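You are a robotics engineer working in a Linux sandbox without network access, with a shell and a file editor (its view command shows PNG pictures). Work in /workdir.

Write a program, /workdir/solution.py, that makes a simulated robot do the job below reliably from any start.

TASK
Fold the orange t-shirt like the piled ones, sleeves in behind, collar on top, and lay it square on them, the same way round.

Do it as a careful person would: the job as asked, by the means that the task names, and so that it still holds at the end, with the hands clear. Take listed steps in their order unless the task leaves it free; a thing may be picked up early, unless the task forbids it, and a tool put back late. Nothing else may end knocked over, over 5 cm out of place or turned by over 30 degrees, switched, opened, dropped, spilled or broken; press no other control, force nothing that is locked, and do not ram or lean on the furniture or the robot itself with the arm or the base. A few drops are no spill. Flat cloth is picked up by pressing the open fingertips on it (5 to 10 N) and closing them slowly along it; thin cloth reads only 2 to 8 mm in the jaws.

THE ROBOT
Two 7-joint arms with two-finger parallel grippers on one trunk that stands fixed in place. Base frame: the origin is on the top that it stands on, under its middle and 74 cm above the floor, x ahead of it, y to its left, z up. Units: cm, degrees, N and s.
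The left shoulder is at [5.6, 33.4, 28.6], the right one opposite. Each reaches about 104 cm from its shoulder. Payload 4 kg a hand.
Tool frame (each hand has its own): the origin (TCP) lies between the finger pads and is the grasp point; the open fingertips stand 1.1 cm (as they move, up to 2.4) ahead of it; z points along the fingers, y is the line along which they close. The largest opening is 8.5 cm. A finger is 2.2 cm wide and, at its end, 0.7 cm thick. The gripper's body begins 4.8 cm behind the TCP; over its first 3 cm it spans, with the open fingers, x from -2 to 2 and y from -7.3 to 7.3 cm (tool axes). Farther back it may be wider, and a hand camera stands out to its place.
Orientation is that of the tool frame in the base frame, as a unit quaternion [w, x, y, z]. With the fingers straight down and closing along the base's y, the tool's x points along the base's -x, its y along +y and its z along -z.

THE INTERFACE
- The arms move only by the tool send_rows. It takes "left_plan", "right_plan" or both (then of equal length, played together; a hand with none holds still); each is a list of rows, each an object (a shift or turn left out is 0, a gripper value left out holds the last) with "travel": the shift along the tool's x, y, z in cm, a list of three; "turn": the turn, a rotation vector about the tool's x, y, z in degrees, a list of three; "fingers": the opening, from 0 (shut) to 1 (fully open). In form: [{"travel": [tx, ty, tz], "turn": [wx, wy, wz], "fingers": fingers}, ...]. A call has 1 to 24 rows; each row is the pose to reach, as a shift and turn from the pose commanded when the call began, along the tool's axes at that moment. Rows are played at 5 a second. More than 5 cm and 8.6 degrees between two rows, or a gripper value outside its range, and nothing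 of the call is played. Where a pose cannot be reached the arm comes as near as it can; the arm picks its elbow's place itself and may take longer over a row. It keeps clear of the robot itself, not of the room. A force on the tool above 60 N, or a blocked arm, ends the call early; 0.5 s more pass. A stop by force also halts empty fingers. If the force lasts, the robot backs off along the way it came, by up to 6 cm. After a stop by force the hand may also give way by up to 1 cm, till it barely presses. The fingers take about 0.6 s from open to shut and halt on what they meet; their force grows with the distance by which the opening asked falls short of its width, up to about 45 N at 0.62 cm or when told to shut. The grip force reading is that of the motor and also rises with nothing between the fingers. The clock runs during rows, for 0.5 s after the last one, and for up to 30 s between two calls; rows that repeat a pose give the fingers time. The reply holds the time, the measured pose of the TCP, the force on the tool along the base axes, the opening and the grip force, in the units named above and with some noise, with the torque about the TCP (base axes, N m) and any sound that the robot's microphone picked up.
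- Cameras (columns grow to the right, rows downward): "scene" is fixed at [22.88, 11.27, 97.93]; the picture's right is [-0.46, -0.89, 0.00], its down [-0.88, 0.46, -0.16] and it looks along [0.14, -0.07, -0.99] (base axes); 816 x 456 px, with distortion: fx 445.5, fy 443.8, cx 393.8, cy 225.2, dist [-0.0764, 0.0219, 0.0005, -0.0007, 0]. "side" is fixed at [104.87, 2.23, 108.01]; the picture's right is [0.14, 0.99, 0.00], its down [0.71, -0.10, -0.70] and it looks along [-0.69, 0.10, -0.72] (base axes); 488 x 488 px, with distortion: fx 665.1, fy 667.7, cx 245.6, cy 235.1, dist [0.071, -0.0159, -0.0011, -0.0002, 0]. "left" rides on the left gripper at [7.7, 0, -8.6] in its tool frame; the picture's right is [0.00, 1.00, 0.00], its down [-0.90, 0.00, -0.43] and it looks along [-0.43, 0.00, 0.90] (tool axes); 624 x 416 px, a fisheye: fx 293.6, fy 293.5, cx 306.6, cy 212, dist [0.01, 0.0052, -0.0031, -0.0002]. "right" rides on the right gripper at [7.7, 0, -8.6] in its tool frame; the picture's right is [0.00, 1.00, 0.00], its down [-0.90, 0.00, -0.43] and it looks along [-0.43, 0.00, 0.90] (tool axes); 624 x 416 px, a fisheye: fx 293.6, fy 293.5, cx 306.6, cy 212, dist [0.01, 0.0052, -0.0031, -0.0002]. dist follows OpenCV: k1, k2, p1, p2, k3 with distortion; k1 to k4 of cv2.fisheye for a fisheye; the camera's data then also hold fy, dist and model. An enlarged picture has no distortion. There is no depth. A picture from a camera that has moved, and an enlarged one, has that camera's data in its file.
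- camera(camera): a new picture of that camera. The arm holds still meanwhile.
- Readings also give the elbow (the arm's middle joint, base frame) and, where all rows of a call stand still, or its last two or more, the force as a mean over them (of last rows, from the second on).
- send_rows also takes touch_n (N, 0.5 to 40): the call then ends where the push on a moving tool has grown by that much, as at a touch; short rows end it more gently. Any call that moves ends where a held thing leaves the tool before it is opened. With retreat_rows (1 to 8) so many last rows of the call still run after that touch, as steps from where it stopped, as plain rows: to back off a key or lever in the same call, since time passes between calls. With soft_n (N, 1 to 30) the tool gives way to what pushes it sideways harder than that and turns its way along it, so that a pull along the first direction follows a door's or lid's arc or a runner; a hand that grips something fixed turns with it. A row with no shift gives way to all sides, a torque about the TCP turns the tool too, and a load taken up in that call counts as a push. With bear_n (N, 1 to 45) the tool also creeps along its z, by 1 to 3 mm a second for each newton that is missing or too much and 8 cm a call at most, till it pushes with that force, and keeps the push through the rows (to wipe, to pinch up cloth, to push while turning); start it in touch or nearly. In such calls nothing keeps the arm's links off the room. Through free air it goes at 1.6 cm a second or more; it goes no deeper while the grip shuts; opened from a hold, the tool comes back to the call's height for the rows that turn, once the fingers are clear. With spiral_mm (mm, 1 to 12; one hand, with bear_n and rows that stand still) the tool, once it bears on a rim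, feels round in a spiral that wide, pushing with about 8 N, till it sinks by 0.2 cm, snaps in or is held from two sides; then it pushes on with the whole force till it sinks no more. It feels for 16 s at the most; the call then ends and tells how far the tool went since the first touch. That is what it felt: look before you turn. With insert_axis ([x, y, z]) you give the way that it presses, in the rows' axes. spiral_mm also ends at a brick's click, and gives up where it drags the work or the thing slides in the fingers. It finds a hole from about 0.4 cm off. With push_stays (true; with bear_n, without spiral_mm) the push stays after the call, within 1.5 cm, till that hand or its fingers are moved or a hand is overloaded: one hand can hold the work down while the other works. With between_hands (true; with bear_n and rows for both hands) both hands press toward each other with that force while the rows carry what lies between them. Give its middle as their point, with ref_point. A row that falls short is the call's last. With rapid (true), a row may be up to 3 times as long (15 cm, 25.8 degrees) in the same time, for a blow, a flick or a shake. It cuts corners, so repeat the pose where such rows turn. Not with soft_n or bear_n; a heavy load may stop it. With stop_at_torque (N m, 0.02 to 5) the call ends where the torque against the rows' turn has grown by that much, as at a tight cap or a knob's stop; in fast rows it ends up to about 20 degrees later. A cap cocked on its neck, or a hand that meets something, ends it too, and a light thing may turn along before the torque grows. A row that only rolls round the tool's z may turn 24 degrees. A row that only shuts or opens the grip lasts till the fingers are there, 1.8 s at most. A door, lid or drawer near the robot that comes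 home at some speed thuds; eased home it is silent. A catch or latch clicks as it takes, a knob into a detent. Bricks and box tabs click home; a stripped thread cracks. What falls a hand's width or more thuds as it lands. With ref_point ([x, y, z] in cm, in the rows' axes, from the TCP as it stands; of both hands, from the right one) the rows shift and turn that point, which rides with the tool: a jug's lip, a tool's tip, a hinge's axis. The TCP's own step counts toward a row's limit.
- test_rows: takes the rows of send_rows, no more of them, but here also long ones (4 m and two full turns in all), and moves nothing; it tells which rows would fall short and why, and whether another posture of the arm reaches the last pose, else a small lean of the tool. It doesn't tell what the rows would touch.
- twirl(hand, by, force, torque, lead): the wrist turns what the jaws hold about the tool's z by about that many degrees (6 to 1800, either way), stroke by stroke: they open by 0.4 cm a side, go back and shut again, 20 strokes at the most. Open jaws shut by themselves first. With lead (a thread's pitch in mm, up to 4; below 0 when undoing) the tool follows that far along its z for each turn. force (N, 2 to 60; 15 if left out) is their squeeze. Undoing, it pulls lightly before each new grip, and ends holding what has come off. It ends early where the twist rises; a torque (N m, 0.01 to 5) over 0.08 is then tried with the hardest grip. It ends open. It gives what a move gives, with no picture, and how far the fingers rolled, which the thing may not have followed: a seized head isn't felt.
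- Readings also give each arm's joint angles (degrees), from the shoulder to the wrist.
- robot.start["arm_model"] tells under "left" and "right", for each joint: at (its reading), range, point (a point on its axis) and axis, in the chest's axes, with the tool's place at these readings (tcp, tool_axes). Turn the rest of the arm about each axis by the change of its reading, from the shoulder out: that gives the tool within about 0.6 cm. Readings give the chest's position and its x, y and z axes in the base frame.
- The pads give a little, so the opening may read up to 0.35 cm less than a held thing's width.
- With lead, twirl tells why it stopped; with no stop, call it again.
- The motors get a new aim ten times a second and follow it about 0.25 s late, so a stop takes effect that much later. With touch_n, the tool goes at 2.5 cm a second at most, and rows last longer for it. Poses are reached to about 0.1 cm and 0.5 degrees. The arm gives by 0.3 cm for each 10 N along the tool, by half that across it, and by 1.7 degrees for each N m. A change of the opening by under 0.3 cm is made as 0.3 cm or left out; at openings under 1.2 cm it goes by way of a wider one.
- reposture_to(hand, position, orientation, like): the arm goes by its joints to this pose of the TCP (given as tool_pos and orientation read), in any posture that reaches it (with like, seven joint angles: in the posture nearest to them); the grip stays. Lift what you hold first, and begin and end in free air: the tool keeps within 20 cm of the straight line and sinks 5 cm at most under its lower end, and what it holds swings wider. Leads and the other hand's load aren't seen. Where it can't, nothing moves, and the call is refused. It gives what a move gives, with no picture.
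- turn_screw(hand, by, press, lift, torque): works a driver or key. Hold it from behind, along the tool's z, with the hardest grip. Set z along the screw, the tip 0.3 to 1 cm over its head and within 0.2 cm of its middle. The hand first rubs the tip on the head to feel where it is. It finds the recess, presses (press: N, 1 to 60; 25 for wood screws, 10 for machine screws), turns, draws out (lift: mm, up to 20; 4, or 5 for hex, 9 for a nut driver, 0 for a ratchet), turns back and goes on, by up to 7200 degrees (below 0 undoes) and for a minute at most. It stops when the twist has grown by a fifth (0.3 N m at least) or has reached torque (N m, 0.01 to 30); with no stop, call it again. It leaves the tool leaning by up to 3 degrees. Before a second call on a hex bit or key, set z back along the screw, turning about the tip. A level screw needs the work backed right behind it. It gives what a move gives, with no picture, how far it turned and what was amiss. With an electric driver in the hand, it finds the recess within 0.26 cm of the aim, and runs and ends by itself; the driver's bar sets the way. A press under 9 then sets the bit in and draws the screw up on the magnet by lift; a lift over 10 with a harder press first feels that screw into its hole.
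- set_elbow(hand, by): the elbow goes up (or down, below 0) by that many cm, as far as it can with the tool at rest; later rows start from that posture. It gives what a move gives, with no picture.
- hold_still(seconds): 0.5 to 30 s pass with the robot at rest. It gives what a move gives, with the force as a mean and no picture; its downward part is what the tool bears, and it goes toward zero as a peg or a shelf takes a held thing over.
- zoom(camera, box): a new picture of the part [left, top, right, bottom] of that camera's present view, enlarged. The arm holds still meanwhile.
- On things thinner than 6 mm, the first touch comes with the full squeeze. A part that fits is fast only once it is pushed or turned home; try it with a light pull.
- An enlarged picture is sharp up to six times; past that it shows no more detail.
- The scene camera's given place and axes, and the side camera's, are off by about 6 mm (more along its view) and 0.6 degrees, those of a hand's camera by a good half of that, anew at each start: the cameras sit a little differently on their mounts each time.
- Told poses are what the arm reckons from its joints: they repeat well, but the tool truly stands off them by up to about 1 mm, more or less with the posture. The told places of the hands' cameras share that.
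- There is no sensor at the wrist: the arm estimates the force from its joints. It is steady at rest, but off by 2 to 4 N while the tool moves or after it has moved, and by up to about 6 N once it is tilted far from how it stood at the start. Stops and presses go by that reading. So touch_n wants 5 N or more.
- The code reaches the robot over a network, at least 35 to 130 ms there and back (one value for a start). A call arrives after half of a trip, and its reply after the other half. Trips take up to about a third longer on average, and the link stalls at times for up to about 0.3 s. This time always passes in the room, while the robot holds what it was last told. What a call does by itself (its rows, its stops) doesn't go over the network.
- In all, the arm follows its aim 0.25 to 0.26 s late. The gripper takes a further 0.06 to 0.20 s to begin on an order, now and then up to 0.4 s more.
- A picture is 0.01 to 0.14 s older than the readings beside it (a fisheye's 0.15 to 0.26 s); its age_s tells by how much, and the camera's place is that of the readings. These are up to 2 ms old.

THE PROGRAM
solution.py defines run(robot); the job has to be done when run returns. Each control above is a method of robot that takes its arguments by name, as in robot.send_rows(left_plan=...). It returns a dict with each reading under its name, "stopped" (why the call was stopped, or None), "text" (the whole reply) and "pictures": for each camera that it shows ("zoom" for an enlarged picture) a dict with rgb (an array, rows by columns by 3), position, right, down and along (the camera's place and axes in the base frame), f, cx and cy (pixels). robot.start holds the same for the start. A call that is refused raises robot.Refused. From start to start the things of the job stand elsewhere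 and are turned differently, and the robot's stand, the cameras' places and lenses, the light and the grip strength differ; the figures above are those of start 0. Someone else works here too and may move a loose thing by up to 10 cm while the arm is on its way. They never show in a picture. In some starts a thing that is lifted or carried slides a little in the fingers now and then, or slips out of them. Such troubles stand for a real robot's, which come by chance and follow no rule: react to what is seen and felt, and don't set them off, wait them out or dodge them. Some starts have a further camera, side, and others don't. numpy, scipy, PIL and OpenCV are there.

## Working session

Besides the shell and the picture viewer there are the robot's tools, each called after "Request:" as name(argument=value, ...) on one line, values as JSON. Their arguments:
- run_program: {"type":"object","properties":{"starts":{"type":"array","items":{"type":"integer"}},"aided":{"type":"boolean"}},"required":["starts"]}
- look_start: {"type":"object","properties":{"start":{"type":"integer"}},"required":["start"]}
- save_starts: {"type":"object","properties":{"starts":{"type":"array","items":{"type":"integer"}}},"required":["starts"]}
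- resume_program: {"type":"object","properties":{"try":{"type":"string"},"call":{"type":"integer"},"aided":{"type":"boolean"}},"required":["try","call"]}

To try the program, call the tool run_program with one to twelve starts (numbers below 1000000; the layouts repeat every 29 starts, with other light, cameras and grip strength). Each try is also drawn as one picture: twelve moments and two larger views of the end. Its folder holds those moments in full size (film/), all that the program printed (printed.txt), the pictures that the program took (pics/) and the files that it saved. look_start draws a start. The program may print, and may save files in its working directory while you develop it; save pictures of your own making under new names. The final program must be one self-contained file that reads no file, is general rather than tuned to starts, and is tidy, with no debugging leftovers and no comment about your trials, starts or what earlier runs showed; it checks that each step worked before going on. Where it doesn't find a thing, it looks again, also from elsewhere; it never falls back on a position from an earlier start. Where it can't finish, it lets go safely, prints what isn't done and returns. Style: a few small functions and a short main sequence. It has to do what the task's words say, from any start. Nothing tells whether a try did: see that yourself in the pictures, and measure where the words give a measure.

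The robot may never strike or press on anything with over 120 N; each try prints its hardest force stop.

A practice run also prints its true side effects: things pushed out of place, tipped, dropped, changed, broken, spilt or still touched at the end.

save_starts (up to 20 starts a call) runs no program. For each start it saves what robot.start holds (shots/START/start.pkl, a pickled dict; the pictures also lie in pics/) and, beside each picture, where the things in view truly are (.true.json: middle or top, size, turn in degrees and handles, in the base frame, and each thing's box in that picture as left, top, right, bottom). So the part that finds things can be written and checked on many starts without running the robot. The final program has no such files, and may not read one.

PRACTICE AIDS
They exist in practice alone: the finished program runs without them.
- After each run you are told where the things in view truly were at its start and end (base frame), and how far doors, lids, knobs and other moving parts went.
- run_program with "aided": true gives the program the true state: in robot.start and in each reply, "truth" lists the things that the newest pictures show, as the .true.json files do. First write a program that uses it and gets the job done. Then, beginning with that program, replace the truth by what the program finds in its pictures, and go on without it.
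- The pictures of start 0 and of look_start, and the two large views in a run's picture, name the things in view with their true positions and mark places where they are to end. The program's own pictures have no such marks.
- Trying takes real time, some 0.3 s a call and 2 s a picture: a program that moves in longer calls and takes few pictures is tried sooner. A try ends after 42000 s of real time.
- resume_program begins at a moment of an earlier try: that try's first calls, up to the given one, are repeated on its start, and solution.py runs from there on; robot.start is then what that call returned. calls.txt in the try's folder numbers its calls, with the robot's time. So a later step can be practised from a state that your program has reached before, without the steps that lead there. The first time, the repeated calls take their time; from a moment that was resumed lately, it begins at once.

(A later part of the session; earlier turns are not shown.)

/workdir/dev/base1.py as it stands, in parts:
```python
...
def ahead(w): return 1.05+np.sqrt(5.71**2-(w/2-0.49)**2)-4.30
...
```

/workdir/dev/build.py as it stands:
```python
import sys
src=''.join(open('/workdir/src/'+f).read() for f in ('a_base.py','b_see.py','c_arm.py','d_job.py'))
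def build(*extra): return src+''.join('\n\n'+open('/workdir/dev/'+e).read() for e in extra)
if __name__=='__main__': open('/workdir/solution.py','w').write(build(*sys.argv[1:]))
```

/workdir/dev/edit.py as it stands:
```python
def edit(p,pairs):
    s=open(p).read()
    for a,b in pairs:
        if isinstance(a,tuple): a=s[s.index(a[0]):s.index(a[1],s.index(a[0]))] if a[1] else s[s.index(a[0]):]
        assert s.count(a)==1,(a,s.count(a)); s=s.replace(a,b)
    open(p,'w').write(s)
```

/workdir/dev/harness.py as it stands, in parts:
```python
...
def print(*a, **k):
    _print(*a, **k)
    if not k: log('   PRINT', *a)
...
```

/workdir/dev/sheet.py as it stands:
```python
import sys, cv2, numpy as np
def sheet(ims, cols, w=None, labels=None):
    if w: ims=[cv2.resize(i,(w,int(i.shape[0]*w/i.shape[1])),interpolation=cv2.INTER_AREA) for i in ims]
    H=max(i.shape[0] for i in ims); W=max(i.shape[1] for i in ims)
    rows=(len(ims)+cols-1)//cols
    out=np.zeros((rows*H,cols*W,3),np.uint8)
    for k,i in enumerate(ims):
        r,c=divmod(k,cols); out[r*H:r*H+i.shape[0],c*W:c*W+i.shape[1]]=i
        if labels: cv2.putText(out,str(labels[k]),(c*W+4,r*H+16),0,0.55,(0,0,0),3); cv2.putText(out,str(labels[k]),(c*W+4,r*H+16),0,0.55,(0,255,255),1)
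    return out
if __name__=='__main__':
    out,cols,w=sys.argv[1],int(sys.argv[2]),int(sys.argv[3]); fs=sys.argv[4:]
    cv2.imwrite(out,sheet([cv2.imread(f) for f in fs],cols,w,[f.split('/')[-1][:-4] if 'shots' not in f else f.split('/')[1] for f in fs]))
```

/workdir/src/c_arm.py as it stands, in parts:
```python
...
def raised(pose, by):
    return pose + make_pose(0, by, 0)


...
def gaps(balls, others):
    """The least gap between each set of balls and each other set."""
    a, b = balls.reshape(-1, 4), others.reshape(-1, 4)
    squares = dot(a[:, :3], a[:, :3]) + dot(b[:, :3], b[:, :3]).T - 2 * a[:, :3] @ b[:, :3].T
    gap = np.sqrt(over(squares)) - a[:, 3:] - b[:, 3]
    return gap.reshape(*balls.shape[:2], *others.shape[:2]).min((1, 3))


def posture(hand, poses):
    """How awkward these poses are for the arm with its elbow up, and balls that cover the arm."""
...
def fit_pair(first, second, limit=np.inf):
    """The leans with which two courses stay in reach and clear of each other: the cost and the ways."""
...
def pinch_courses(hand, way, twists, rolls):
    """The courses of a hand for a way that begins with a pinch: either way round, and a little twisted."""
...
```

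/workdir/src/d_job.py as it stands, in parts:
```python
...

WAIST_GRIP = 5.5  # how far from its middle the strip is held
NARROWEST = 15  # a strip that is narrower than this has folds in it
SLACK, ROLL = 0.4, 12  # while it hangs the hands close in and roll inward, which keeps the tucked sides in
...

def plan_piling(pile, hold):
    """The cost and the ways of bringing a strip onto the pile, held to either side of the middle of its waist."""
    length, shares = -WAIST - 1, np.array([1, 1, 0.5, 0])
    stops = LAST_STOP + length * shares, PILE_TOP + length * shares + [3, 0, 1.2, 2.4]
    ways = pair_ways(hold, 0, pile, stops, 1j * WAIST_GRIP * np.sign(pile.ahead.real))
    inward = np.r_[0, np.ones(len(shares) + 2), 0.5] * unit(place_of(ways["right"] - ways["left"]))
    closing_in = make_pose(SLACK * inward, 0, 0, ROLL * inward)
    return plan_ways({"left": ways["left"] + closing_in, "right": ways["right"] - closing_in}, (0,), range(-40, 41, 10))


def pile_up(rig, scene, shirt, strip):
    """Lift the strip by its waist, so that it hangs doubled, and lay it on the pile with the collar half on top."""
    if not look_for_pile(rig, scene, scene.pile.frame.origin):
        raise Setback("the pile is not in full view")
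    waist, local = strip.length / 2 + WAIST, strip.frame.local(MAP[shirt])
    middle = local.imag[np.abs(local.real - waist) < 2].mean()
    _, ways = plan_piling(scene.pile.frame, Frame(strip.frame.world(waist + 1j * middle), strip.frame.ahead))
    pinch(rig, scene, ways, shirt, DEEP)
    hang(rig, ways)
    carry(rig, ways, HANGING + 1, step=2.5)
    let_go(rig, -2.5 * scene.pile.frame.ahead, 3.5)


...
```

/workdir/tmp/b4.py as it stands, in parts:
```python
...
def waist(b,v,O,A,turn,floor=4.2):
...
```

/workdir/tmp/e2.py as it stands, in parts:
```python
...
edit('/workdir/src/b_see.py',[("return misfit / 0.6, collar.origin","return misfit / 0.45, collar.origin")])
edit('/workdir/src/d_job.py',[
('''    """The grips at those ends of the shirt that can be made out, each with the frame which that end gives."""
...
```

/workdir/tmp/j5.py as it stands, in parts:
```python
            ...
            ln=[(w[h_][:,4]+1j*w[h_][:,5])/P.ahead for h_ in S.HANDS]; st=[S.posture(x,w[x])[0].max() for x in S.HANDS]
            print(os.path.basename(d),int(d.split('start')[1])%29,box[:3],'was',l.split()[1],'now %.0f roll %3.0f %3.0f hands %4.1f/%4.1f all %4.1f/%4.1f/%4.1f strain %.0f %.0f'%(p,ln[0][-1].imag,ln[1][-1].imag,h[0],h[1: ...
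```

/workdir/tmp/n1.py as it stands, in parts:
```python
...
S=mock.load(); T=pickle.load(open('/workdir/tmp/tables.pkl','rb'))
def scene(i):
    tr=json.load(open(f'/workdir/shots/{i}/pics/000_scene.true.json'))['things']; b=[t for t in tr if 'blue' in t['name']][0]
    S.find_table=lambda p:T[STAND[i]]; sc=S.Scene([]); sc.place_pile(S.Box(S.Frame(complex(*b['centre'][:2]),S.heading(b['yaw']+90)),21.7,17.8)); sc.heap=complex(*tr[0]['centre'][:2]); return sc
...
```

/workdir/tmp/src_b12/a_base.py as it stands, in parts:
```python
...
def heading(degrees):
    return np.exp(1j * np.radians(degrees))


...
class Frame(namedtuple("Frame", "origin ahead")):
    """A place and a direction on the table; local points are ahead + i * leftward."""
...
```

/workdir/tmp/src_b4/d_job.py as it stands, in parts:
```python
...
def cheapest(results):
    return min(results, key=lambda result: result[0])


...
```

```bash
cd /workdir; cat > tmp/j6.py <<'EOF'
import sys; sys.path.insert(0,'/workdir/dev'); sys.path.insert(0,'/workdir/tmp')
from n1 import *
np.set_printoptions(linewidth=200,suppress=True)
i=int(sys.argv[1]); hold=S.Frame(complex(sys.argv[2]),S.heading(float(sys.argv[3]))); sc=scene(i)
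def spy(ways,twists,rolls):
    C={h:list(S.pinch_courses(h,w,twists,rolls)) for h,w in ways.items()}
    for h in C:
        for c in C[h]:
            if c.least<90: print(h,'yaw',c.poses[0,0,3].round(),'lean',c.poses[0,0,4:].round(),'least %.0f'%c.least,c.costs.min(1).round())
    R=sorted(((S.fit_pair(a,b),a,b) for a in C['left'] for b in C['right'] if a.least+b.least<120),key=lambda r:r[0][0])
    for (c,w),a,b in R[:8]: print('%.0f'%c,w['left'][0,3:].round(),w['right'][0,3:].round(),S.gaps(S.posture('left',w['left'])[1],S.posture('right',w['right'])[1]).diagonal().round(1),S.posture('left',w['left'])[0].round(),S.posture('right',w['right'])[0].round())
    print(R[0][0][1]['left'].round(),R[0][0][1]['right'].round(),sep='\n')
S.plan_ways=spy; S.plan_piling(sc.pile.frame,hold)
EOF
python3 tmp/j6.py 26 31-27j -90
```

```text
left yaw 0.0 lean [-40.   0.] least 72 [65.  1.  1.  2.  1.  1.  1.  2.]
left yaw 0.0 lean [-30.   0.] least 19 [15.  0.  0.  0.  0.  0.  0.  1.]
left yaw 0.0 lean [-20.   0.] least 3 [2. 0. 0. 0. 0. 0. 0. 0.]
left yaw 0.0 lean [-10.   0.] least 1 [0. 0. 0. 0. 0. 0. 0. 0.]
left yaw 0.0 lean [0. 0.] least 1 [0. 0. 0. 0. 0. 0. 0. 0.]
left yaw 0.0 lean [10.  0.] least 1 [0. 0. 0. 0. 0. 0. 0. 0.]
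left yaw 0.0 lean [20.  0.] least 13 [10.  0.  0.  1.  0.  0.  0.  1.]
left yaw 0.0 lean [30.  0.] least 90 [85.  0.  0.  1.  0.  0.  1.  1.]
right yaw 0.0 lean [-20.   0.] least 27 [ 0.  0.  0.  0. 10. 12.  2.  2.]
right yaw 0.0 lean [-10.   0.] least 28 [ 0.  0.  0.  0. 12. 12.  3.  2.]
right yaw 0.0 lean [0. 0.] least 40 [ 7.  0.  0.  0. 13. 13.  4.  3.]
right yaw 180.0 lean [10. -0.] least 73 [71.  1.  0.  0.  0.  0.  0.  0.]
right yaw 180.0 lean [0. 0.] least 46 [44.  2.  0.  0.  0.  0.  0.  0.]
right yaw 180.0 lean [-10.   0.] least 49 [45.  3.  0.  0.  0.  0.  0.  0.]
right yaw 180.0 lean [-20.   0.] least 58 [49.  6.  0.  0.  0.  0.  1.  1.]
right yaw 180.0 lean [-30.   0.] least 85 [51. 13.  2.  0.  2.  1. 11.  2.]
74 [0. 0. 0.] [  0. -20.   0.] [0.6 5.4 5.  5.  5.8 5.8 6.2 4.4] [0. 0. 0. 0. 0. 0. 0. 0.] [ 0.  0.  0.  0.  9. 11.  1.  0.]
120 [ 0. 10.  0.] [  0. -10.   0.] [-0.6  5.9  5.7  5.5  6.3  6.3  7.3  5.5] [0. 0. 0. 0. 0. 0. 0. 0.] [ 0.  0.  0.  0. 11. 11.  2.  1.]
146 [  0. -10.   0.] [  0. -30.   0.] [0.6 4.5 4.7 4.6 4.7 4.7 5.1 3.8] [0. 0. 0. 0. 0. 0. 0. 0.] [ 0.  0.  0.  0. 29. 48. 10.  0.]
163 [ 0. 10.  0.] [  0. -20.   0.] [-1.4  5.1  7.5  7.5  7.9  7.9  7.9  6.7] [0. 0. 0. 0. 0. 0. 0. 0.] [ 0.  0.  0.  0.  9. 11.  1.  0.]
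164 [  0. -10.   0.] [  0. -20.   0.] [-1.3  4.4  4.4  3.5  3.9  3.9  4.5  3.9] [0. 0. 0. 0. 1. 0. 0. 1.] [ 0.  0.  0.  0.  9. 11.  1.  0.]
176 [0. 0. 0.] [  0. -10.   0.] [-1.5  4.8  4.8  3.8  4.1  4.1  5.   4. ] [0. 0. 0. 0. 0. 0. 0. 0.] [ 0.  0.  0.  0. 11. 11.  2.  0.]
183 [ 0. 10.  0.] [0. 0. 0.] [-1.5  4.4  4.4  4.4  4.5  4.5  6.   5.2] [0. 0. 0. 0. 0. 0. 0. 0.] [ 7.  0.  0.  1. 12. 12.  3.  1.]
195 [0. 0. 0.] [  0. -30.   0.] [-0.7  5.5  7.1  7.   7.1  7.1  7.4  5.3] [0. 0. 0. 0. 0. 0. 0. 0.] [ 0.  0.  0.  0. 29. 48. 10.  0.]
[[  26.  -27.    0.    0.    0.    0.]
 [  26.  -27.   20.    0.   12.  -24.]
 [  21.  -11.   32.  -39.    2.  -17.]
 [  17.    4.   32.  -77.   -9.  -14.]
 [  14.   16.   29. -116.  -27.   -0.]
 [  14.   16.   26. -116.  -27.   -0.]
 [  24.   11.   16. -116.  -16.   -6.]
 [  34.    7.    7. -116.   -3.   -5.]]
[[  36.  -27.    0.    0.  -20.    0.]
 [  36.  -27.   20.    0.  -32.    0.]
 [  29.  -17.   32.  -39.  -32.   11.]
 [  19.   -6.   32.  -77.  -19.   29.]
 [  10.    7.   29. -116.  -29.   50.]
 [  10.    7.   26. -116.  -29.   50.]
 [  19.    2.   16. -116.  -29.   50.]
 [  29.   -3.    7. -116.  -21.   39.]]
```

```bash
cd /workdir/tmp; timeout 570 python3 ../dev/mock.py 26 TMAX=260 "extra=('harness.py',)" 2>&1 | cut -c1-400; grep "^   \(site\|ready\|piling\|folding\|box\|match n8\|match n9\|match n1\)" log.txt | cut -c1-100; python3 j6.py 26 33-31j -110 | tail -24; python3 j6.py 26 33-28j -100 | tail -24 | head -8;  python3 j6.py 26 33-24j 160 | tail -24
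```

```text
26 B BAD z4.0 L22.5 W21.3 s1.2 e[-3.4,3.0,2.9,-0.5] top0.93 t264 act121 cpu15 wall52 |draw_o 5/1 |open_o 12/0 |spread 90/2 ~lunwi-80 ~lunwi36 ~runwi-44 |spread 79/1 ~lunwi-64 ~lunwi55 |spread 73/0 ~lunwi-35 |tuck 1/0 |tuck 2/0 ~lunwi-44 |pile_u 0/20 <TMAX> 
      e:_g/carry/_logge=81#60l c:hover_/travel/_logge=0#145 m:hover_/travel/_logge=-1#145 c:pinch/press_/_logge=0#148 m:pinch/press_/_logge=-1#151 m:_g/carry/_logge=-1#152 s:_g/carry/_logge=10#155r[10,7,26,-116,-29,50]
   folding min 52.3
   match n11 1.92 at (-6.8,-19.6) 177 area 382
   match n10 1.49 at (36.5,-26.8) 1 area 382
   match n10 1.40 at (23.2,-2.8) 57 area 382
   site 18.6 (42.5,-45.0) -50
   site 4.8 (25.0,-55.0) -100
   site 12.3 (12.5,-30.0) 170
   site 30.9 (47.5,-30.0) -10
   match n11 1.67 at (49.0,-40.3) -17 area 711
   match n10 0.93 at (34.1,-31.0) 17 area 711
   match n10 0.53 at (19.5,-13.8) 63 area 711
   site 89.7 (29.8,-41.2) -110
   site 112.6 (18.8,-19.8) 160
   match n11 1.04 at (30.6,-49.2) -105 area 1103
   match n10 0.93 at (47.3,-39.0) -41 area 1103
   match n10 1.06 at (52.5,-27.9) -11 area 1103
   site 78.6 (42.1,-13.6) 60
   site 113.0 (28.2,-8.9) 100
   match n11 1.32 at (21.6,-45.0) -127 area 1223
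   site 110.5 (36.2,-40.9) -100
   site 72.6 (27.3,-46.2) -110
   match n11 0.36 at (24.0,-54.4) -107 area 1258
   piling 74.4
   ready True 3 41.75 True 3.1
   match n11 0.39 at (24.5,-54.7) -107 area 1250
   match n11 0.49 at (26.7,-55.3) -107 area 949
   match n11 0.40 at (24.9,-55.0) -107 area 706
   box (31.0,-34.9) -107.4 41.1 x 18.2
   piling 74.9
46 [-20.  38. -14.] [-20. -19.   7.] [6.5 4.3 8.8 8.8 8.7 8.7 8.7 8.8] [3. 0. 0. 0. 0. 0. 0. 0.] [ 0.  0.  0.  0.  9. 11.  1.  0.]
48 [-20.  38. -14.] [-20.  -9.   3.] [6.5 4.8 8.5 8.5 8.4 8.4 8.4 8.5] [3. 0. 0. 0. 0. 0. 0. 0.] [ 0.  0.  0.  0. 11. 11.  2.  1.]
50 [-20.  28. -10.] [-20. -19.   7.] [2.2 4.2 8.6 8.5 8.5 8.5 8.5 8.6] [4. 0. 0. 0. 0. 0. 0. 0.] [ 0.  0.  0.  0.  9. 11.  1.  0.]
51 [-20.  28. -10.] [-20.  -9.   3.] [2.3 4.8 8.3 8.3 8.2 8.2 8.2 8.3] [4. 0. 0. 0. 0. 0. 0. 0.] [ 0.  0.  0.  0. 11. 11.  2.  1.]
55 [-20.   9.  -3.] [-20. -19.   7.] [1.4 5.1 7.6 7.7 7.9 7.9 7.9 6.7] [0. 0. 0. 1. 0. 0. 0. 0.] [ 0.  0.  0.  0.  9. 11.  1.  0.]
58 [-20.  38. -14.] [-20.   0.   0.] [5.9 5.  8.2 8.2 8.1 8.1 8.1 8.2] [3. 0. 0. 0. 0. 0. 0. 0.] [ 5.  0.  0.  0. 12. 12.  3.  1.]
61 [-20.  28. -10.] [-20.   0.   0.] [2.3 5.4 8.  7.9 7.9 7.9 7.9 8. ] [4. 0. 0. 0. 0. 0. 0. 0.] [ 5.  0.  0.  0. 12. 12.  3.  1.]
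73 [-20.   9.  -3.] [-20.  -9.   3.] [0.7 4.3 5.5 5.4 6.3 6.3 7.3 5.5] [0. 0. 0. 1. 0. 0. 0. 0.] [ 0.  0.  0.  0. 11. 11.  2.  1.]
[[  28.  -29.    0.  -20.   38.  -14.]
 [  28.  -29.   20.  -20.   45.  -29.]
 [  23.  -13.   32.  -52.   32.  -41.]
 [  18.    2.   32.  -84.  -18.  -54.]
 [  14.   16.   29. -116.  -44.  -36.]
 [  14.   16.   26. -116.  -44.  -36.]
 [  24.   11.   16. -116.  -44.  -36.]
 [  34.    7.    7. -116.  -42.  -31.]]
[[  38.  -33.    0.  -20.  -19.    7.]
 [  38.  -33.   20.  -20.  -26.   22.]
 [  29.  -21.   32.  -52.  -20.   25.]
 [  19.   -8.   32.  -84.  -27.   29.]
 [  10.    7.   29. -116.  -29.   50.]
 [  10.    7.   26. -116.  -29.   50.]
 [  19.    2.   16. -116.  -29.   50.]
 [  29.   -3.    7. -116.  -21.   39.]]
64 [-10.  10.  -2.] [-10. -20.   3.] [1.  7.7 7.5 7.3 7.9 7.9 7.9 6.7] [0. 0. 0. 0. 0. 0. 0. 0.] [ 0.  0.  0.  0.  9. 11.  1.  0.]
66 [-10.  39.  -7.] [-10. -20.   3.] [5.3 3.8 8.8 8.8 8.7 8.7 8.7 8.8] [17.  0.  0.  0.  0.  0.  0.  0.] [ 0.  0.  0.  0.  9. 11.  1.  0.]
67 [-10.  39.  -7.] [-10. -10.   2.] [5.4 3.9 8.5 8.5 8.4 8.4 8.4 8.5] [17.  0.  0.  0.  0.  0.  0.  0.] [ 0.  0.  0.  0. 11. 11.  2.  1.]
72 [-10.  10.  -2.] [-10. -10.   2.] [0.7 4.5 5.5 5.5 6.3 6.3 7.3 5.5] [0. 0. 0. 0. 0. 0. 0. 0.] [ 0.  0.  0.  0. 11. 11.  2.  1.]
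74 [-10.   0.   0.] [-10. -20.   3.] [0.6 5.6 5.  5.3 5.8 5.8 6.2 4.4] [0. 0. 0. 0. 0. 0. 0. 0.] [ 0.  0.  0.  0.  9. 11.  1.  0.]
76 [-10.  39.  -7.] [-10.   0.   0.] [5.3 4.7 8.2 8.1 8.1 8.1 8.1 8.2] [17.  0.  0.  0.  0.  0.  0.  0.] [ 4.  0.  0.  0. 12. 12.  3.  1.]
79 [-10.  30.  -5.] [-10. -10.   2.] [1.2 4.3 8.3 8.3 8.2 8.2 8.2 8.3] [13.  0.  0.  0.  0.  0.  0.  0.] [ 0.  0.  0.  0. 11. 11.  2.  1.]
82 [-10.  30.  -5.] [-10. -20.   3.] [1.  4.4 8.6 8.6 8.5 8.5 8.5 8.6] [13.  0.  0.  0.  0.  0.  0.  0.] [ 0.  0.  0.  0.  9. 11.  1.  0.]
23 [ 70. -14. -38.] [70. -3. -9.] [2.4 6.4 5.9 5.9 5.9 6.2 6.2 4.4] [2. 0. 0. 0. 0. 0. 0. 0.] [3. 0. 0. 0. 0. 0. 0. 0.]
46 [ 70. -14. -38.] [70.  0.  0.] [4.6 8.2 8.  8.  8.2 8.2 8.2 6.8] [2. 0. 0. 0. 0. 0. 0. 0.] [35.  0.  0.  0.  0.  0.  0.  0.]
48 [ 70. -10. -28.] [70.  0.  0.] [2.6 7.1 6.8 6.8 7.  7.  7.  5.1] [0. 0. 0. 0. 0. 0. 0. 0.] [35.  0.  0.  0.  0.  0.  0.  0.]
55 [ 70. -10. -28.] [70. -3. -9.] [0.6 4.7 4.7 4.7 4.6 4.6 4.6 3.8] [0. 0. 0. 0. 0. 0. 0. 0.] [3. 0. 0. 0. 0. 0. 0. 0.]
59 [ 70.  -7. -19.] [-110.   -3.   -9.] [4.5 7.3 7.4 7.4 7.3 7.3 7.4 7.5] [0. 0. 0. 0. 0. 0. 0. 0.] [10.  0.  0.  2. 14. 14.  5.  1.]
60 [ 70. -10. -28.] [-110.   -3.   -9.] [6.6 7.6 7.6 7.7 7.6 7.6 7.6 7.7] [0. 0. 0. 0. 0. 0. 0. 0.] [10.  0.  0.  2. 14. 14.  5.  1.]
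65 [ 70. -14. -38.] [-110.   -3.   -9.] [7.8 7.9 7.9 7.9 7.9 7.9 7.9 8. ] [2. 0. 0. 0. 0. 0. 0. 0.] [10.  0.  0.  2. 14. 14.  5.  1.]
69 [-110.  -14.  -38.] [-110.   -3.   -9.] [3.3 7.9 7.9 7.9 7.8 7.8 7.8 7.1] [1. 0. 0. 0. 0. 0. 0. 0.] [10.  0.  0.  2. 14. 14.  5.  1.]
[[ 35. -19.   0.  70. -14. -38.]
 [ 35. -19.  20.  70. -18. -49.]
 [ 29.  -7.  32.  68. -19. -48.]
 [ 21.   4.  32.  66. -21. -48.]
 [ 14.  16.  29.  64. -23. -47.]
 [ 14.  16.  26.  64. -34. -41.]
 [ 24.  11.  16.  64. -34. -41.]
 [ 34.   7.   7.  64. -20. -41.]]
[[ 31. -29.   0.  70.  -3.  -9.]
 [ 31. -29.  20.  70.   1.   2.]
 [ 25. -16.  32.  68. -10.   6.]
 [ 17.  -5.  32.  66. -10.   7.]
 [ 10.   7.  29.  64. -10.   7.]
 [ 10.   7.  26.  64. -10.   7.]
 [ 19.   2.  16.  64. -10.   7.]
 [ 29.  -3.   7.  64.  -2.  -4.]]
```

```bash
cd /workdir; cat > tmp/e3.py <<'EOF'
import sys; sys.path.insert(0,'/workdir/dev')
from edit import edit
edit('/workdir/src/d_job.py',[
('WAIST_GRIP = 5.5  # how far from its middle the strip is held\n','WAIST_GRIP, WIDE_GRIP = 5.5, 6.4  # how far from its middle the strip is held, and where the hands need more room\n'),
('''def plan_piling(pile, hold):
    """The cost and the ways of bringing a strip onto the pile, held to either side of the middle of its waist."""
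''','''def piling_ways(pile, hold, grip):
    """The cost and the ways of bringing a strip onto the pile, held that far to either side of its waist's middle."""
'''),
("1j * WAIST_GRIP * np.sign(pile.ahead.real))","1j * grip * np.sign(pile.ahead.real))"),
('''def pile_up(''','''def plan_piling(pile, hold):
    wide_cost, wide_ways = piling_ways(pile, hold, WIDE_GRIP)
    return cheapest([piling_ways(pile, hold, WAIST_GRIP), (wide_cost + 12, wide_ways)])


def pile_up(''')])
EOF
python3 tmp/e3.py; awk 'length>120' src/*.py; sed -i "s/'was',l.split()\[1\],/'was',l.split()[1],'apart %.1f'%abs(S.place_of(w['left'][0]-w['right'][0])),/" tmp/j5.py; python3 tmp/j5.py | grep -v "apart 11.0"; time python3 tmp/j4.py 3 26 15 23 | tr '|' '\n'
```

```text
023_start537 15 [26.9, -23.5, 117.4] was 46.8 apart 12.8 now 44 roll  46  14 hands  1.8/ 3.5 all  1.8/ 1.8/ 3.5 strain 2 2
024_start566 15 [27.1, -22.7, 142.0] was 44.6 apart 12.8 now 43 roll  46  14 hands  1.8/ 3.5 all  1.8/ 1.8/ 3.5 strain 2 1
024_start566 15 [32.8, -25.5, 108.4] was 66.1 apart 12.8 now 71 roll  36   4 hands  2.4/ 4.3 all  2.4/ 2.4/ 4.3 strain 14 6
26 B 
 (34-25j)  160 p23 l18 c51 roll  46   4 hands  2.4/ 4.4 all  2.4/ 2.4/ 4.4 
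 (33-31j) -110 p46 l 6 c37 roll  46 -26 hands  9.0/ 8.7 all  1.8/ 6.5/ 4.1 
 (32-21j) -150 p34 l 8 c23 roll  16 -26 hands  2.9/ 6.2 all  2.9/ 2.9/ 6.2
15 B 
 (32-16j)  170 p19 l 9 c38 roll  46   4 hands  2.4/ 4.4 all  2.4/ 2.4/ 4.4 
 (33-18j)  180 p20 l 1 c55 roll  46   4 hands  2.4/ 4.4 all  2.4/ 2.4/ 4.4 
 (30-22j)  140 p31 l10 c30 roll  46   4 hands  2.4/ 4.4 all  2.4/ 2.4/ 4.4
23 B 
 (31-20j)  160 p23 l13 c39 roll  46   4 hands  2.4/ 4.4 all  2.4/ 2.4/ 4.4 
 (34-25j)  160 p23 l 9 c51 roll  46   4 hands  2.4/ 4.4 all  2.4/ 2.4/ 4.4 
 (33-15j)  180 p20 l18 c49 roll  46   4 hands  2.4/ 4.4 all  2.4/ 2.4/ 4.4
real	0m24.895s
user	0m37.013s
sys	0m0.157s
```

```bash
cd /workdir; cat > tmp/j7.py <<'EOF'
import sys; sys.path.insert(0,'/workdir/dev'); sys.path.insert(0,'/workdir/tmp')
sys.argv.append('1'); a=sys.argv[1:]; sys.argv=sys.argv[:1]+['1']; from j4 import *
sc=scene(int(a[0]))
for p,d in ((31-27j,-90),(31-25j,-80),(33-28j,-100),(31-35j,-107),(33-31j,-110),(32-21j,-150),(32-24j,-135),(33-24j,160),(30-25j,140)):
    for g in (5.5,6.4,7):
        c,w=S.piling_ways(sc.pile.frame,S.Frame(p,S.heading(d)),g); h,gg=gap(w['left'],w['right']); _,g2=gap(S.raised(w['left'][0],12),S.raised(w['right'][0],12))
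        print(p,d,g,'%.0f'%c,w['left'][0,3:].round(),w['right'][0,3:].round(),'hands %.1f all %.1f hover %.1f'%(h[0],gg[0],g2[0]),[S.posture(x,w[x])[0].max().round() for x in S.HANDS])
EOF
python3 tmp/j7.py 26
```

```text
(31-27j) -90 5.5 74 [0. 0. 0.] [  0. -20.   0.] hands 0.6 all 0.6 hover -0.5 [np.float64(0.0), np.float64(11.0)]
(31-27j) -90 6.4 67 [0. 0. 0.] [  0. -20.   0.] hands 2.4 all 0.9 hover -1.6 [np.float64(0.0), np.float64(12.0)]
(31-27j) -90 7 52 [  0. -10.   0.] [  0. -20.   0.] hands 1.7 all 1.7 hover 0.9 [np.float64(0.0), np.float64(14.0)]
(31-25j) -80 5.5 74 [10.  0.  0.] [ 10. -20.  -3.] hands 0.6 all 0.6 hover -0.6 [np.float64(0.0), np.float64(11.0)]
(31-25j) -80 6.4 79 [ 10. -10.  -2.] [ 10. -20.  -3.] hands 0.5 all 0.5 hover 0.0 [np.float64(0.0), np.float64(12.0)]
(31-25j) -80 7 52 [ 10. -10.  -2.] [ 10. -20.  -3.] hands 1.7 all 1.7 hover 0.6 [np.float64(0.0), np.float64(14.0)]
(33-28j) -100 5.5 64 [-10.  10.  -2.] [-10. -20.   3.] hands 2.9 all 1.0 hover -2.6 [np.float64(0.0), np.float64(11.0)]
(33-28j) -100 6.4 45 [-10.   0.   0.] [-10. -20.   3.] hands 2.4 all 2.0 hover -0.2 [np.float64(0.0), np.float64(12.0)]
(33-28j) -100 7 52 [-10. -10.   2.] [-10. -20.   3.] hands 1.7 all 1.7 hover 0.8 [np.float64(0.0), np.float64(14.0)]
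(31-35j) -107 5.5 86 [-17.   0.   0.] [-17. -19.   6.] hands 0.6 all 0.6 hover -1.0 [np.float64(2.0), np.float64(11.0)]
(31-35j) -107 6.4 80 [-17.   0.   0.] [-17. -19.   6.] hands 2.4 all 0.7 hover -2.1 [np.float64(1.0), np.float64(12.0)]
(31-35j) -107 7 58 [-17.   0.   0.] [-17. -10.   3.] hands 1.5 all 1.5 hover -0.4 [np.float64(0.0), np.float64(10.0)]
(33-31j) -110 5.5 46 [-20.  38. -14.] [-20. -19.   7.] hands 9.0 all 6.5 hover 1.8 [np.float64(3.0), np.float64(11.0)]
(33-31j) -110 6.4 40 [-20.   0.   0.] [-20. -19.   7.] hands 2.4 all 2.3 hover 0.3 [np.float64(0.0), np.float64(12.0)]
(33-31j) -110 7 45 [-20.   0.   0.] [-20. -19.   7.] hands 3.6 all 2.0 hover -0.0 [np.float64(0.0), np.float64(14.0)]
(32-21j) -150 5.5 34 [-60.   5.  -9.] [-60. -10.  17.] hands 2.9 all 2.9 hover 2.9 [np.float64(0.0), np.float64(11.0)]
(32-21j) -150 6.4 31 [-60.   5.  -9.] [-60. -10.  17.] hands 4.7 all 4.7 hover 4.7 [np.float64(0.0), np.float64(12.0)]
(32-21j) -150 7 31 [-60.   5.  -9.] [-60.  -5.   9.] hands 3.7 all 3.7 hover 3.7 [np.float64(0.0), np.float64(10.0)]
(32-24j) -135 5.5 35 [-45.   7.  -7.] [-45. -14.  14.] hands 2.9 all 2.9 hover 2.9 [np.float64(0.0), np.float64(11.0)]
(32-24j) -135 6.4 31 [-45.   7.  -7.] [-45. -14.  14.] hands 4.7 all 4.7 hover 4.7 [np.float64(0.0), np.float64(12.0)]
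(32-24j) -135 7 31 [-45.   7.  -7.] [-45.  -7.   7.] hands 3.7 all 3.7 hover 3.7 [np.float64(1.0), np.float64(10.0)]
(33-24j) 160 5.5 23 [ 70. -14. -38.] [70. -3. -9.] hands 2.4 all 2.4 hover 2.4 [np.float64(2.0), np.float64(3.0)]
(33-24j) 160 6.4 16 [ 70. -14. -38.] [70. -3. -9.] hands 4.1 all 4.1 hover 4.1 [np.float64(2.0), np.float64(5.0)]
(33-24j) 160 7 14 [ 70. -10. -28.] [70. -3. -9.] hands 3.6 all 3.6 hover 3.6 [np.float64(0.0), np.float64(6.0)]
(30-25j) 140 5.5 39 [ 50. -26. -31.] [50. -6. -8.] hands 2.4 all 2.4 hover 2.4 [np.float64(2.0), np.float64(19.0)]
(30-25j) 140 6.4 30 [ 50. -26. -31.] [ 50. -13. -15.] hands 1.8 all 1.8 hover 1.8 [np.float64(2.0), np.float64(0.0)]
(30-25j) 140 7 17 [ 50. -26. -31.] [ 50. -13. -15.] hands 2.8 all 2.8 hover 2.8 [np.float64(2.0), np.float64(0.0)]
```

```bash
cd /workdir; sed -i 's/WAIST_GRIP, WIDE_GRIP = 5.5, 6.4 /WAIST_GRIP, WIDE_GRIP = 5.5, 7 /; s/(wide_cost + 12, wide_ways)/(wide_cost + 15, wide_ways)/' src/d_job.py; python3 tmp/j5.py | grep -v "apart 11.0"; python3 tmp/j4.py 3 26 15 23 | tr '|' '\n'; grep -n "inset\|WAIST_GRIP\|def plan_piling" -A1 tmp/src_b11/d_job.py | grep -i -A1 "waist\|piling" | head -30
```

```text
023_start537 15 [26.9, -23.5, 117.4] was 46.8 apart 14.0 now 36 roll  46  14 hands  2.8/ 4.5 all  2.8/ 2.8/ 4.5 strain 2 3
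023_start548 26 [30.1, -27.7, -90.5] was 47.3 apart 14.0 now 65 roll  -4 -26 hands  1.7/ 4.3 all  1.2/ 1.7/ 4.3 strain 0 12
023_start548 26 [34.0, -24.6, -71.8] was 71.7 apart 14.0 now 64 roll  -4 -26 hands  1.7/ 4.3 all -0.3/ 1.7/ 4.1 strain 0 12
024_start566 15 [27.1, -22.7, 142.0] was 44.6 apart 14.0 now 34 roll  46  14 hands  2.8/ 4.5 all  2.8/ 2.8/ 4.5 strain 2 2
024_start566 15 [32.8, -25.5, 108.4] was 66.1 apart 14.0 now 63 roll  26   4 hands  1.7/ 3.8 all  1.7/ 1.7/ 3.8 strain 4 10
024_start577 26 [31.1, -27.8, -90.1] was 44.3 apart 14.0 now 58 roll  -4 -26 hands  1.7/ 4.3 all  0.9/ 1.7/ 4.3 strain 0 8
024_start577 26 [32.8, -25.9, -75.0] was 45.9 apart 14.0 now 62 roll  -4 -26 hands  1.7/ 4.3 all  0.1/ 1.7/ 4.3 strain 0 10
26 B 
 (34-25j)  160 p23 l18 c51 roll  46   4 hands  2.4/ 4.4 all  2.4/ 2.4/ 4.4 
 (33-31j) -110 p46 l 6 c37 roll  46 -26 hands  9.0/ 8.7 all  1.8/ 6.5/ 4.1 
 (32-21j) -150 p34 l 8 c23 roll  16 -26 hands  2.9/ 6.2 all  2.9/ 2.9/ 6.2
15 B 
 (32-16j)  170 p19 l 9 c38 roll  46   4 hands  2.4/ 4.4 all  2.4/ 2.4/ 4.4 
 (33-18j)  180 p20 l 1 c55 roll  46   4 hands  2.4/ 4.4 all  2.4/ 2.4/ 4.4 
 (29-25j)  120 p33 l 4 c34 roll  46  14 hands  2.8/ 4.5 all  2.8/ 2.8/ 4.5
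23 B 
 (31-20j)  160 p23 l13 c39 roll  46   4 hands  2.4/ 4.4 all  2.4/ 2.4/ 4.4 
 (29-27j)  120 p35 l 8 c36 roll  46  14 hands  2.8/ 4.5 all  2.8/ 2.8/ 4.5 
 (30-25j)  140 p32 l13 c35 roll  46  14 hands  2.8/ 4.5 all  2.8/ 2.8/ 4.5
592:def plan_piling(pile, hold, across):
593-    """The cost and the ways of bringing a strip onto the pile, held that far to either side of its waist."""
```

```bash
cd /workdir; cat > tmp/e4.py <<'EOF'
import sys; sys.path.insert(0,'/workdir/dev')
from edit import edit
edit('/workdir/src/d_job.py',[
('WAIST_GRIP, WIDE_GRIP = 5.5, 7  # how far from its middle the strip is held, and where the hands need more room\n','WAIST_GRIP, WIDE_GRIP = 5.5, 7  # how far from its middle the strip is held\n'),
('''def plan_piling(pile, hold):
''','''def plan_piling(pile, hold):
    """Like piling_ways, with the wide grip only where the hands need the room."""
''')])
EOF
python3 tmp/e4.py; awk 'length>120' src/*.py; timeout 570 python3 dev/mock.py 26 15 23 1 5 12 TMAX=240 2>&1 | cut -c1-600
```

```text
26 B BAD z-1.0 L33.2 W41.6 s15.5 e[-20.3,30.6,38.3,-15.6] top0.52 t243 act124 cpu20 wall58 |draw_o 5/1 |open_o 12/0 |spread 86/1 ~rlook-61 |spread 106/2 |tuck 1/0 |tuck 2/0 |pile_u 39/21 <Folding again: its edges are off those of the pile> |spread 82/1 <TMAX> 
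      c:pinch/hover_/travel=1#99 c:pile_u/pinch/press_=1#102 s:pile_u/hang/carry=9#107r[10,7,29,-116,-29,50] s:fold_a/pile_u/carry=10#108r[10,7,26,-116,-29,50]
15 B BAD z-3.4 L46.2 W47.8 s12.1 e[-7.6,30.8,45.3,-16.3] top0.46 t240 act115 cpu20 wall82 |draw_o 3/1 |open_o 13/1 |spread 64/7 ~rlook-79 |tuck 1/0 |tuck 0/0 |pile_u 38/7 <Folding again: its edges are off those of the pile> |spread 52/1 ~llook-129 |spread 62/6 |tuck 1/0 <TMAX> 
      s:spread/hang/carry=16#44r[21,-22,47,29,-2,-2] l:spread/hang/carry=0#44r6 e:look_f/look_a/travel=130#100l l:look_f/look_a/travel=0#100l6
1 A BAD z-2.2 L40.6 W33.3 s7.6 e[20.1,-2.4,36.2,-21.8] top0.53 t240 act114 cpu19 wall57 |draw_o 6/1 |open_o 12/0 |spread 16/0 |spread 47/0 ~llook-41 |tuck 4/0 |tuck 1/0 ~rlook35 |pile_u 6/1 ~rlook-42 <Folding again: its edges are off those of the pile> |spread 36/0 |spread 31/4 <TMAX> 
23 B BAD z-2.7 L41.0 W32.0 s4.7 e[-10.1,28.2,29.9,-16.8] top0.51 t241 act118 cpu19 wall86 |draw_o 3/1 |open_o 13/0 |spread 60/0 |spread 68/9 |tuck 1/0 |tuck 0/0 ~llook-39 |pile_u 40/7 <Folding again: its edges are off those of the pile> |spread 64/3 ~llook-133 ~rlook-74 <TMAX> 
      e:spread/let_go/glide=84#111l e:look_f/look_a/travel=134#112l l:look_f/look_a/travel=0#112l6
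12 C BAD z4.0 L23.9 W19.8 s2.6 e[-2.7,3.7,-1.1,2.0] top0.90 t240 act101 cpu20 wall50 ~llook-39 |draw_o 2/1 ~rlook43 |open_o 3/0 ~llook54 |spread 21/0 ~llook-61 |spread 22/1 |tuck 1/0 |tuck 1/0 ~rlook34 |pile_u 12/5 ~llook57 ~rlook-65 <Folding again: something sticks out> |spread 28/3 <TMAX> 
      c:pinch/hover_/travel=-1#69
5 B BAD z-1.0 L43.2 W32.9 s7.1 e[18.4,1.9,32.7,-18.7] top0.51 t240 act125 cpu21 wall64 |draw_o 3/1 |open_o 16/0 |spread 26/0 |spread 20/0 ~llook-48 |tuck 0/0 ~rlook-33 |tuck 1/0 |pile_u 13/1 ~lhang69 <Folding again: its edges are off those of the pile> |spread 28/0 |spread 23/0 <TMAX> 
```

```bash
cd /workdir; python3 dev/build.py; python3 -m pyflakes solution.py 2>&1 | head; python3 -c "import ast;ast.parse(open('solution.py').read())"; grep -n "open(\|log(\|WALL\|harness" solution.py; md5sum solution.py; cp -r src tmp/src_b13; cp solution.py tmp/solution_b13.py
```

```text
python3.13: No module named pyflakes
129:    red, green, blue = np.log(smooth + 6).transpose(2, 0, 1)
156:    shade = np.log(image[..., 1].astype(np.float32) + 6)
280:    slope_x, slope_y = np.gradient(np.log(brightness + 6), CELL)
f669859f22fc56b14cb962ad0e9929ec  solution.py
```

Request:
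run_program(starts=[581,583,585,588,590,591,593,595,597,599,603,606])

```text
start 581: the program ran to its end; ended at 1413 s after 601 calls; force stops 0; side effects: none; picture: runs/025_start581/film.png
truly, at the start (base frame, cm): orange t-shirt middle [22.5, 6.5, 2.6], its own corners (two of the hem, then the upper outer ends) [[21.4, 8.0, 0.1], [21.2, 1.3, 0.1], [21.1, -2.9, 0.5], [20.8, 16.2, 0.1]], the middle of its top edge [16.4, -3.3, 0.1], 24% lying open; folded blue t-shirt middle [49.8, 30.3, 3.1], turned 65.0 degrees; folded green t-shirt middle [50.1, 30.9, 1.0], turned 63.0 degrees
truly, at the end (base frame, cm): orange t-shirt middle [29.6, 8.7, 0.5], its own corners (two of the hem, then the upper outer ends) [[49.3, 17.8, 1.3], [43.0, -10.2, -3.6], [10.9, -11.2, 1.3], [29.2, 34.8, 1.4]], the middle of its top edge [27.0, 8.7, 0.6], 74% lying open; folded blue t-shirt middle [49.8, 30.3, 3.1], turned 65.0 degrees; folded green t-shirt middle [50.1, 30.9, 1.0], turned 63.0 degrees
Setback: the shirt is out of shape
Folding again: something sticks out
Setback: the shirt has slipped from the fingers
Not done: the shirt would not lie flat

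start 583: the program ran to its end; ended at 205 s after 90 calls; force stops 0; side effects: none; picture: runs/025_start583/film.png
truly, at the start (base frame, cm): orange t-shirt middle [24.5, -1.1, 2.6], its own corners (two of the hem, then the upper outer ends) [[24.1, 0.8, 0.1], [21.2, -5.2, 0.1], [19.5, -9.1, 0.5], [26.9, 8.5, 0.1]], the middle of its top edge [15.0, -7.5, 0.1], 24% lying open; folded blue t-shirt middle [48.0, 39.6, 3.1], turned 59.0 degrees; folded green t-shirt middle [48.0, 39.9, 1.0], turned 56.0 degrees
truly, at the end (base frame, cm): orange t-shirt middle [49.5, 38.8, 5.8], its own corners (two of the hem, then the upper outer ends) [[40.4, 37.5, 4.8], [45.9, 44.1, 5.5], [42.4, 40.5, 5.1], [47.0, 41.8, 5.3]], the middle of its top edge [38.6, 45.5, 4.3], 29% lying open
The shirt lies folded on the pile.

start 585: the program ran to its end; ended at 212 s after 91 calls; force stops 0; side effects: none; picture: runs/025_start585/film.png
truly, at the start (base frame, cm): orange t-shirt middle [31.9, -14.4, 2.6], its own corners (two of the hem, then the upper outer ends) [[30.0, -14.3, 0.1], [35.1, -18.7, 0.1], [38.3, -21.4, 0.5], [23.3, -9.6, 0.1]], the middle of its top edge [35.7, -25.3, 0.1], 24% lying open; folded blue t-shirt middle [34.2, 26.4, 3.1], turned 98.0 degrees
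truly, at the end (base frame, cm): orange t-shirt middle [35.6, 25.9, 5.9], its own corners (two of the hem, then the upper outer ends) [[29.1, 20.2, 4.8], [28.2, 33.3, 5.8], [30.2, 22.6, 6.0], [30.6, 25.8, 4.3]], the middle of its top edge [23.3, 24.4, 4.3], 29% lying open
The shirt lies folded on the pile.

start 588: the program ran to its end; ended at 211 s after 90 calls; force stops 0; side effects: none; picture: runs/025_start588/film.png
truly, at the start (base frame, cm): orange t-shirt middle [24.1, 0.4, 2.6], its own corners (two of the hem, then the upper outer ends) [[24.1, 2.3, 0.1], [20.0, -3.0, 0.1], [17.5, -6.4, 0.5], [28.5, 9.3, 0.1]], the middle of its top edge [13.5, -3.9, 0.1], 24% lying open; folded blue t-shirt middle [47.0, 35.2, 3.1], turned 34.0 degrees; folded green t-shirt middle [48.1, 35.7, 1.0], turned 31.0 degrees
truly, at the end (base frame, cm): orange t-shirt middle [48.3, 34.1, 5.8], its own corners (two of the hem, then the upper outer ends) [[42.8, 38.6, 4.7], [47.4, 38.8, 5.8], [42.6, 39.6, 5.9], [46.6, 38.6, 4.3]], the middle of its top edge [41.3, 44.0, 4.3], 28% lying open
The shirt lies folded on the pile.

start 590: the program ran to its end; ended at 217 s after 89 calls; force stops 0; side effects: none; picture: runs/025_start590/film.png
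truly, at the start (base frame, cm): orange t-shirt middle [24.8, 2.9, 2.6], its own corners (two of the hem, then the upper outer ends) [[24.0, 4.6, 0.1], [22.4, -1.9, 0.1], [21.5, -6.0, 0.5], [25.1, 12.8, 0.1]], the middle of its top edge [16.9, -5.4, 0.1], 24% lying open; folded blue t-shirt middle [45.0, 41.2, 3.1], turned 32.0 degrees; folded green t-shirt middle [46.0, 41.7, 1.0], turned 29.0 degrees
truly, at the end (base frame, cm): orange t-shirt middle [45.8, 39.7, 5.8], its own corners (two of the hem, then the upper outer ends) [[39.5, 43.9, 5.7], [46.4, 48.2, 4.7], [41.6, 44.4, 6.6], [41.8, 43.7, 5.6]], the middle of its top edge [38.9, 48.4, 4.3], 27% lying open
The shirt lies folded on the pile.

start 591: the program ran to its end; ended at 212 s after 90 calls; force stops 0; side effects: none; picture: runs/025_start591/film.png
truly, at the start (base frame, cm): orange t-shirt middle [38.5, 6.5, 2.6], its own corners (two of the hem, then the upper outer ends) [[38.0, 8.3, 0.1], [35.2, 2.3, 0.1], [33.5, -1.6, 0.5], [40.8, 16.1, 0.1]], the middle of its top edge [29.1, -0.1, 0.1], 24% lying open; folded blue t-shirt middle [49.9, 36.8, 3.1], turned 19.0 degrees; folded green t-shirt middle [50.5, 36.4, 1.0], turned 17.0 degrees
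truly, at the end (base frame, cm): orange t-shirt middle [50.5, 35.6, 5.9], its own corners (two of the hem, then the upper outer ends) [[43.6, 43.2, 5.1], [52.6, 44.3, 4.7], [45.5, 39.4, 6.1], [50.1, 39.3, 5.7]], the middle of its top edge [46.9, 46.6, 4.3], 27% lying open
The shirt lies folded on the pile.

start 593: the program ran to its end; ended at 210 s after 89 calls; force stops 0; side effects: none; picture: runs/025_start593/film.png
truly, at the start (base frame, cm): orange t-shirt middle [26.4, -2.6, 2.6], its own corners (two of the hem, then the upper outer ends) [[26.1, -0.7, 0.1], [22.9, -6.6, 0.1], [20.9, -10.3, 0.5], [29.3, 6.8, 0.1]], the middle of its top edge [16.5, -8.5, 0.1], 24% lying open; folded blue t-shirt middle [40.3, 36.6, 3.1], turned 60.0 degrees; folded green t-shirt middle [40.3, 36.9, 1.0], turned 57.0 degrees
truly, at the end (base frame, cm): orange t-shirt middle [41.7, 35.6, 6.1], its own corners (two of the hem, then the upper outer ends) [[32.6, 35.2, 4.5], [37.1, 41.2, 4.7], [38.3, 38.6, 6.4], [39.7, 37.5, 7.3]], the middle of its top edge [32.0, 41.6, 4.3], 26% lying open
The shirt lies folded on the pile.

start 595: the program ran to its end; ended at 925 s after 366 calls; force stops 0; side effects: none; picture: runs/025_start595/film.png
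truly, at the start (base frame, cm): orange t-shirt middle [28.1, -13.0, 2.6], its own corners (two of the hem, then the upper outer ends) [[26.6, -11.9, 0.1], [28.3, -18.4, 0.1], [29.5, -22.4, 0.5], [23.7, -4.2, 0.1]], the middle of its top edge [25.1, -24.1, 0.1], 24% lying open; folded blue t-shirt middle [29.7, 12.2, 3.1], turned 59.0 degrees; folded green t-shirt middle [30.5, 12.4, 1.0], turned 56.0 degrees
truly, at the end (base frame, cm): orange t-shirt middle [29.5, 12.1, 5.8], its own corners (two of the hem, then the upper outer ends) [[20.6, 10.4, 5.1], [26.3, 22.1, 4.4], [25.9, 17.2, 4.4], [26.1, 14.3, 5.1]], the middle of its top edge [19.8, 19.5, 4.3], 29% lying open
Folding again: its size is not that of the others
Folding again: its front and collar do not show on top
The shirt lies folded on the pile.

start 597: the program ran to its end; ended at 1099 s after 411 calls; force stops 0; side effects: none; picture: runs/025_start597/film.png
truly, at the start (base frame, cm): orange t-shirt middle [20.7, 5.7, 2.6], its own corners (two of the hem, then the upper outer ends) [[20.2, 7.5, 0.1], [17.8, 1.2, 0.1], [16.3, -2.7, 0.5], [22.4, 15.4, 0.1]], the middle of its top edge [11.8, -1.5, 0.1], 24% lying open; folded blue t-shirt middle [42.3, 26.2, 3.1], turned 41.0 degrees; folded green t-shirt middle [43.3, 26.9, 1.0], turned 38.0 degrees
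truly, at the end (base frame, cm): orange t-shirt middle [30.0, -6.9, -1.0], its own corners (two of the hem, then the upper outer ends) [[4.2, -11.9, 1.2], [22.4, -24.6, 0.2], [43.0, -7.0, -15.4], [26.2, 14.8, 1.2]], the middle of its top edge [44.8, 5.3, 0.2], 74% lying open
Setback: the shirt has been moved
Setback: the shirt has been moved
Folding again: something sticks out
Setback: a hand did not get to its place
Setback: a hand did not get to its place
Setback: a hand did not get to its place
Setback: a hand did not get to its place
Setback: a hand did not get to its place
Setback: a hand did not get to its place
Setback: a hand did not get to its place
Setback: a hand did not get to its place
Setback: a hand did not get to its place
Setback: a hand did not get to its place
Setback: a hand did not get to its place
Setback: a hand did not get to its place
Setback: a hand did not get to its place
Setback: a hand did not get to its place
Setback: a hand did not get to its place
Setback: a hand did not get to its place
Not done: the shirt is not folded on the pile

start 599: the program ran to its end; ended at 278 s after 126 calls; force stops 0; side effects: none; picture: runs/025_start599/film.png
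truly, at the start (base frame, cm): orange t-shirt middle [27.9, -2.4, 2.6], its own corners (two of the hem, then the upper outer ends) [[26.9, -0.8, 0.1], [25.9, -7.4, 0.1], [25.4, -11.6, 0.5], [27.4, 7.5, 0.1]], the middle of its top edge [20.7, -11.4, 0.1], 24% lying open; folded blue t-shirt middle [39.2, 34.5, 3.1], turned 50.0 degrees; folded green t-shirt middle [39.5, 35.0, 1.0], turned 48.0 degrees
truly, at the end (base frame, cm): orange t-shirt middle [41.3, 33.8, 5.8], its own corners (two of the hem, then the upper outer ends) [[31.5, 29.9, 5.4], [39.2, 40.6, 4.8], [41.1, 39.5, 6.7], [39.7, 40.6, 6.3]], the middle of its top edge [32.4, 42.0, 4.3], 29% lying open
The shirt lies folded on the pile.

start 603: the program ran to its end; ended at 1332 s after 538 calls; force stops 0; side effects: none; picture: runs/025_start603/film.png
truly, at the start (base frame, cm): orange t-shirt middle [33.9, -16.0, 2.6], its own corners (two of the hem, then the upper outer ends) [[32.2, -15.0, 0.1], [34.6, -21.3, 0.1], [36.2, -25.2, 0.5], [28.6, -7.6, 0.1]], the middle of its top edge [32.0, -27.3, 0.1], 24% lying open; folded blue t-shirt middle [23.1, 11.6, 3.1], turned 61.0 degrees; folded green t-shirt middle [23.8, 11.8, 1.0], turned 59.0 degrees
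truly, at the end (base frame, cm): orange t-shirt middle [24.6, 11.7, 5.8], its own corners (two of the hem, then the upper outer ends) [[18.4, 13.1, 4.8], [20.9, 18.6, 4.8], [16.6, 11.7, 6.2], [21.8, 13.3, 5.0]], the middle of its top edge [13.9, 17.4, 4.3], 28% lying open
Folding again: its size is not that of the others
Setback: a hand did not get to its place
Setback: a hand did not get to its place
Setback: a hand did not get to its place
Setback: a hand did not get to its place
Not done: the shirt lies on the pile, but it is not smooth

start 606: the program ran to its end; ended at 238 s after 92 calls; force stops 0; side effects: none; picture: runs/025_start606/film.png
truly, at the start (base frame, cm): orange t-shirt middle [26.9, -18.6, 2.6], its own corners (two of the hem, then the upper outer ends) [[25.5, -17.4, 0.1], [26.6, -24.0, 0.1], [27.3, -28.1, 0.5], [23.5, -9.4, 0.1]], the middle of its top edge [22.7, -29.4, 0.1], 24% lying open; folded blue t-shirt middle [23.7, 5.8, 3.1], turned 64.0 degrees; folded green t-shirt middle [24.4, 6.0, 1.0], turned 61.0 degrees
truly, at the end (base frame, cm): orange t-shirt middle [25.2, 4.2, 5.9], its own corners (two of the hem, then the upper outer ends) [[15.7, 3.0, 5.1], [22.0, 13.5, 4.8], [19.1, 4.8, 6.4], [20.6, 7.3, 5.2]], the middle of its top edge [15.0, 9.6, 4.3], 29% lying open
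The shirt lies folded on the pile.
```

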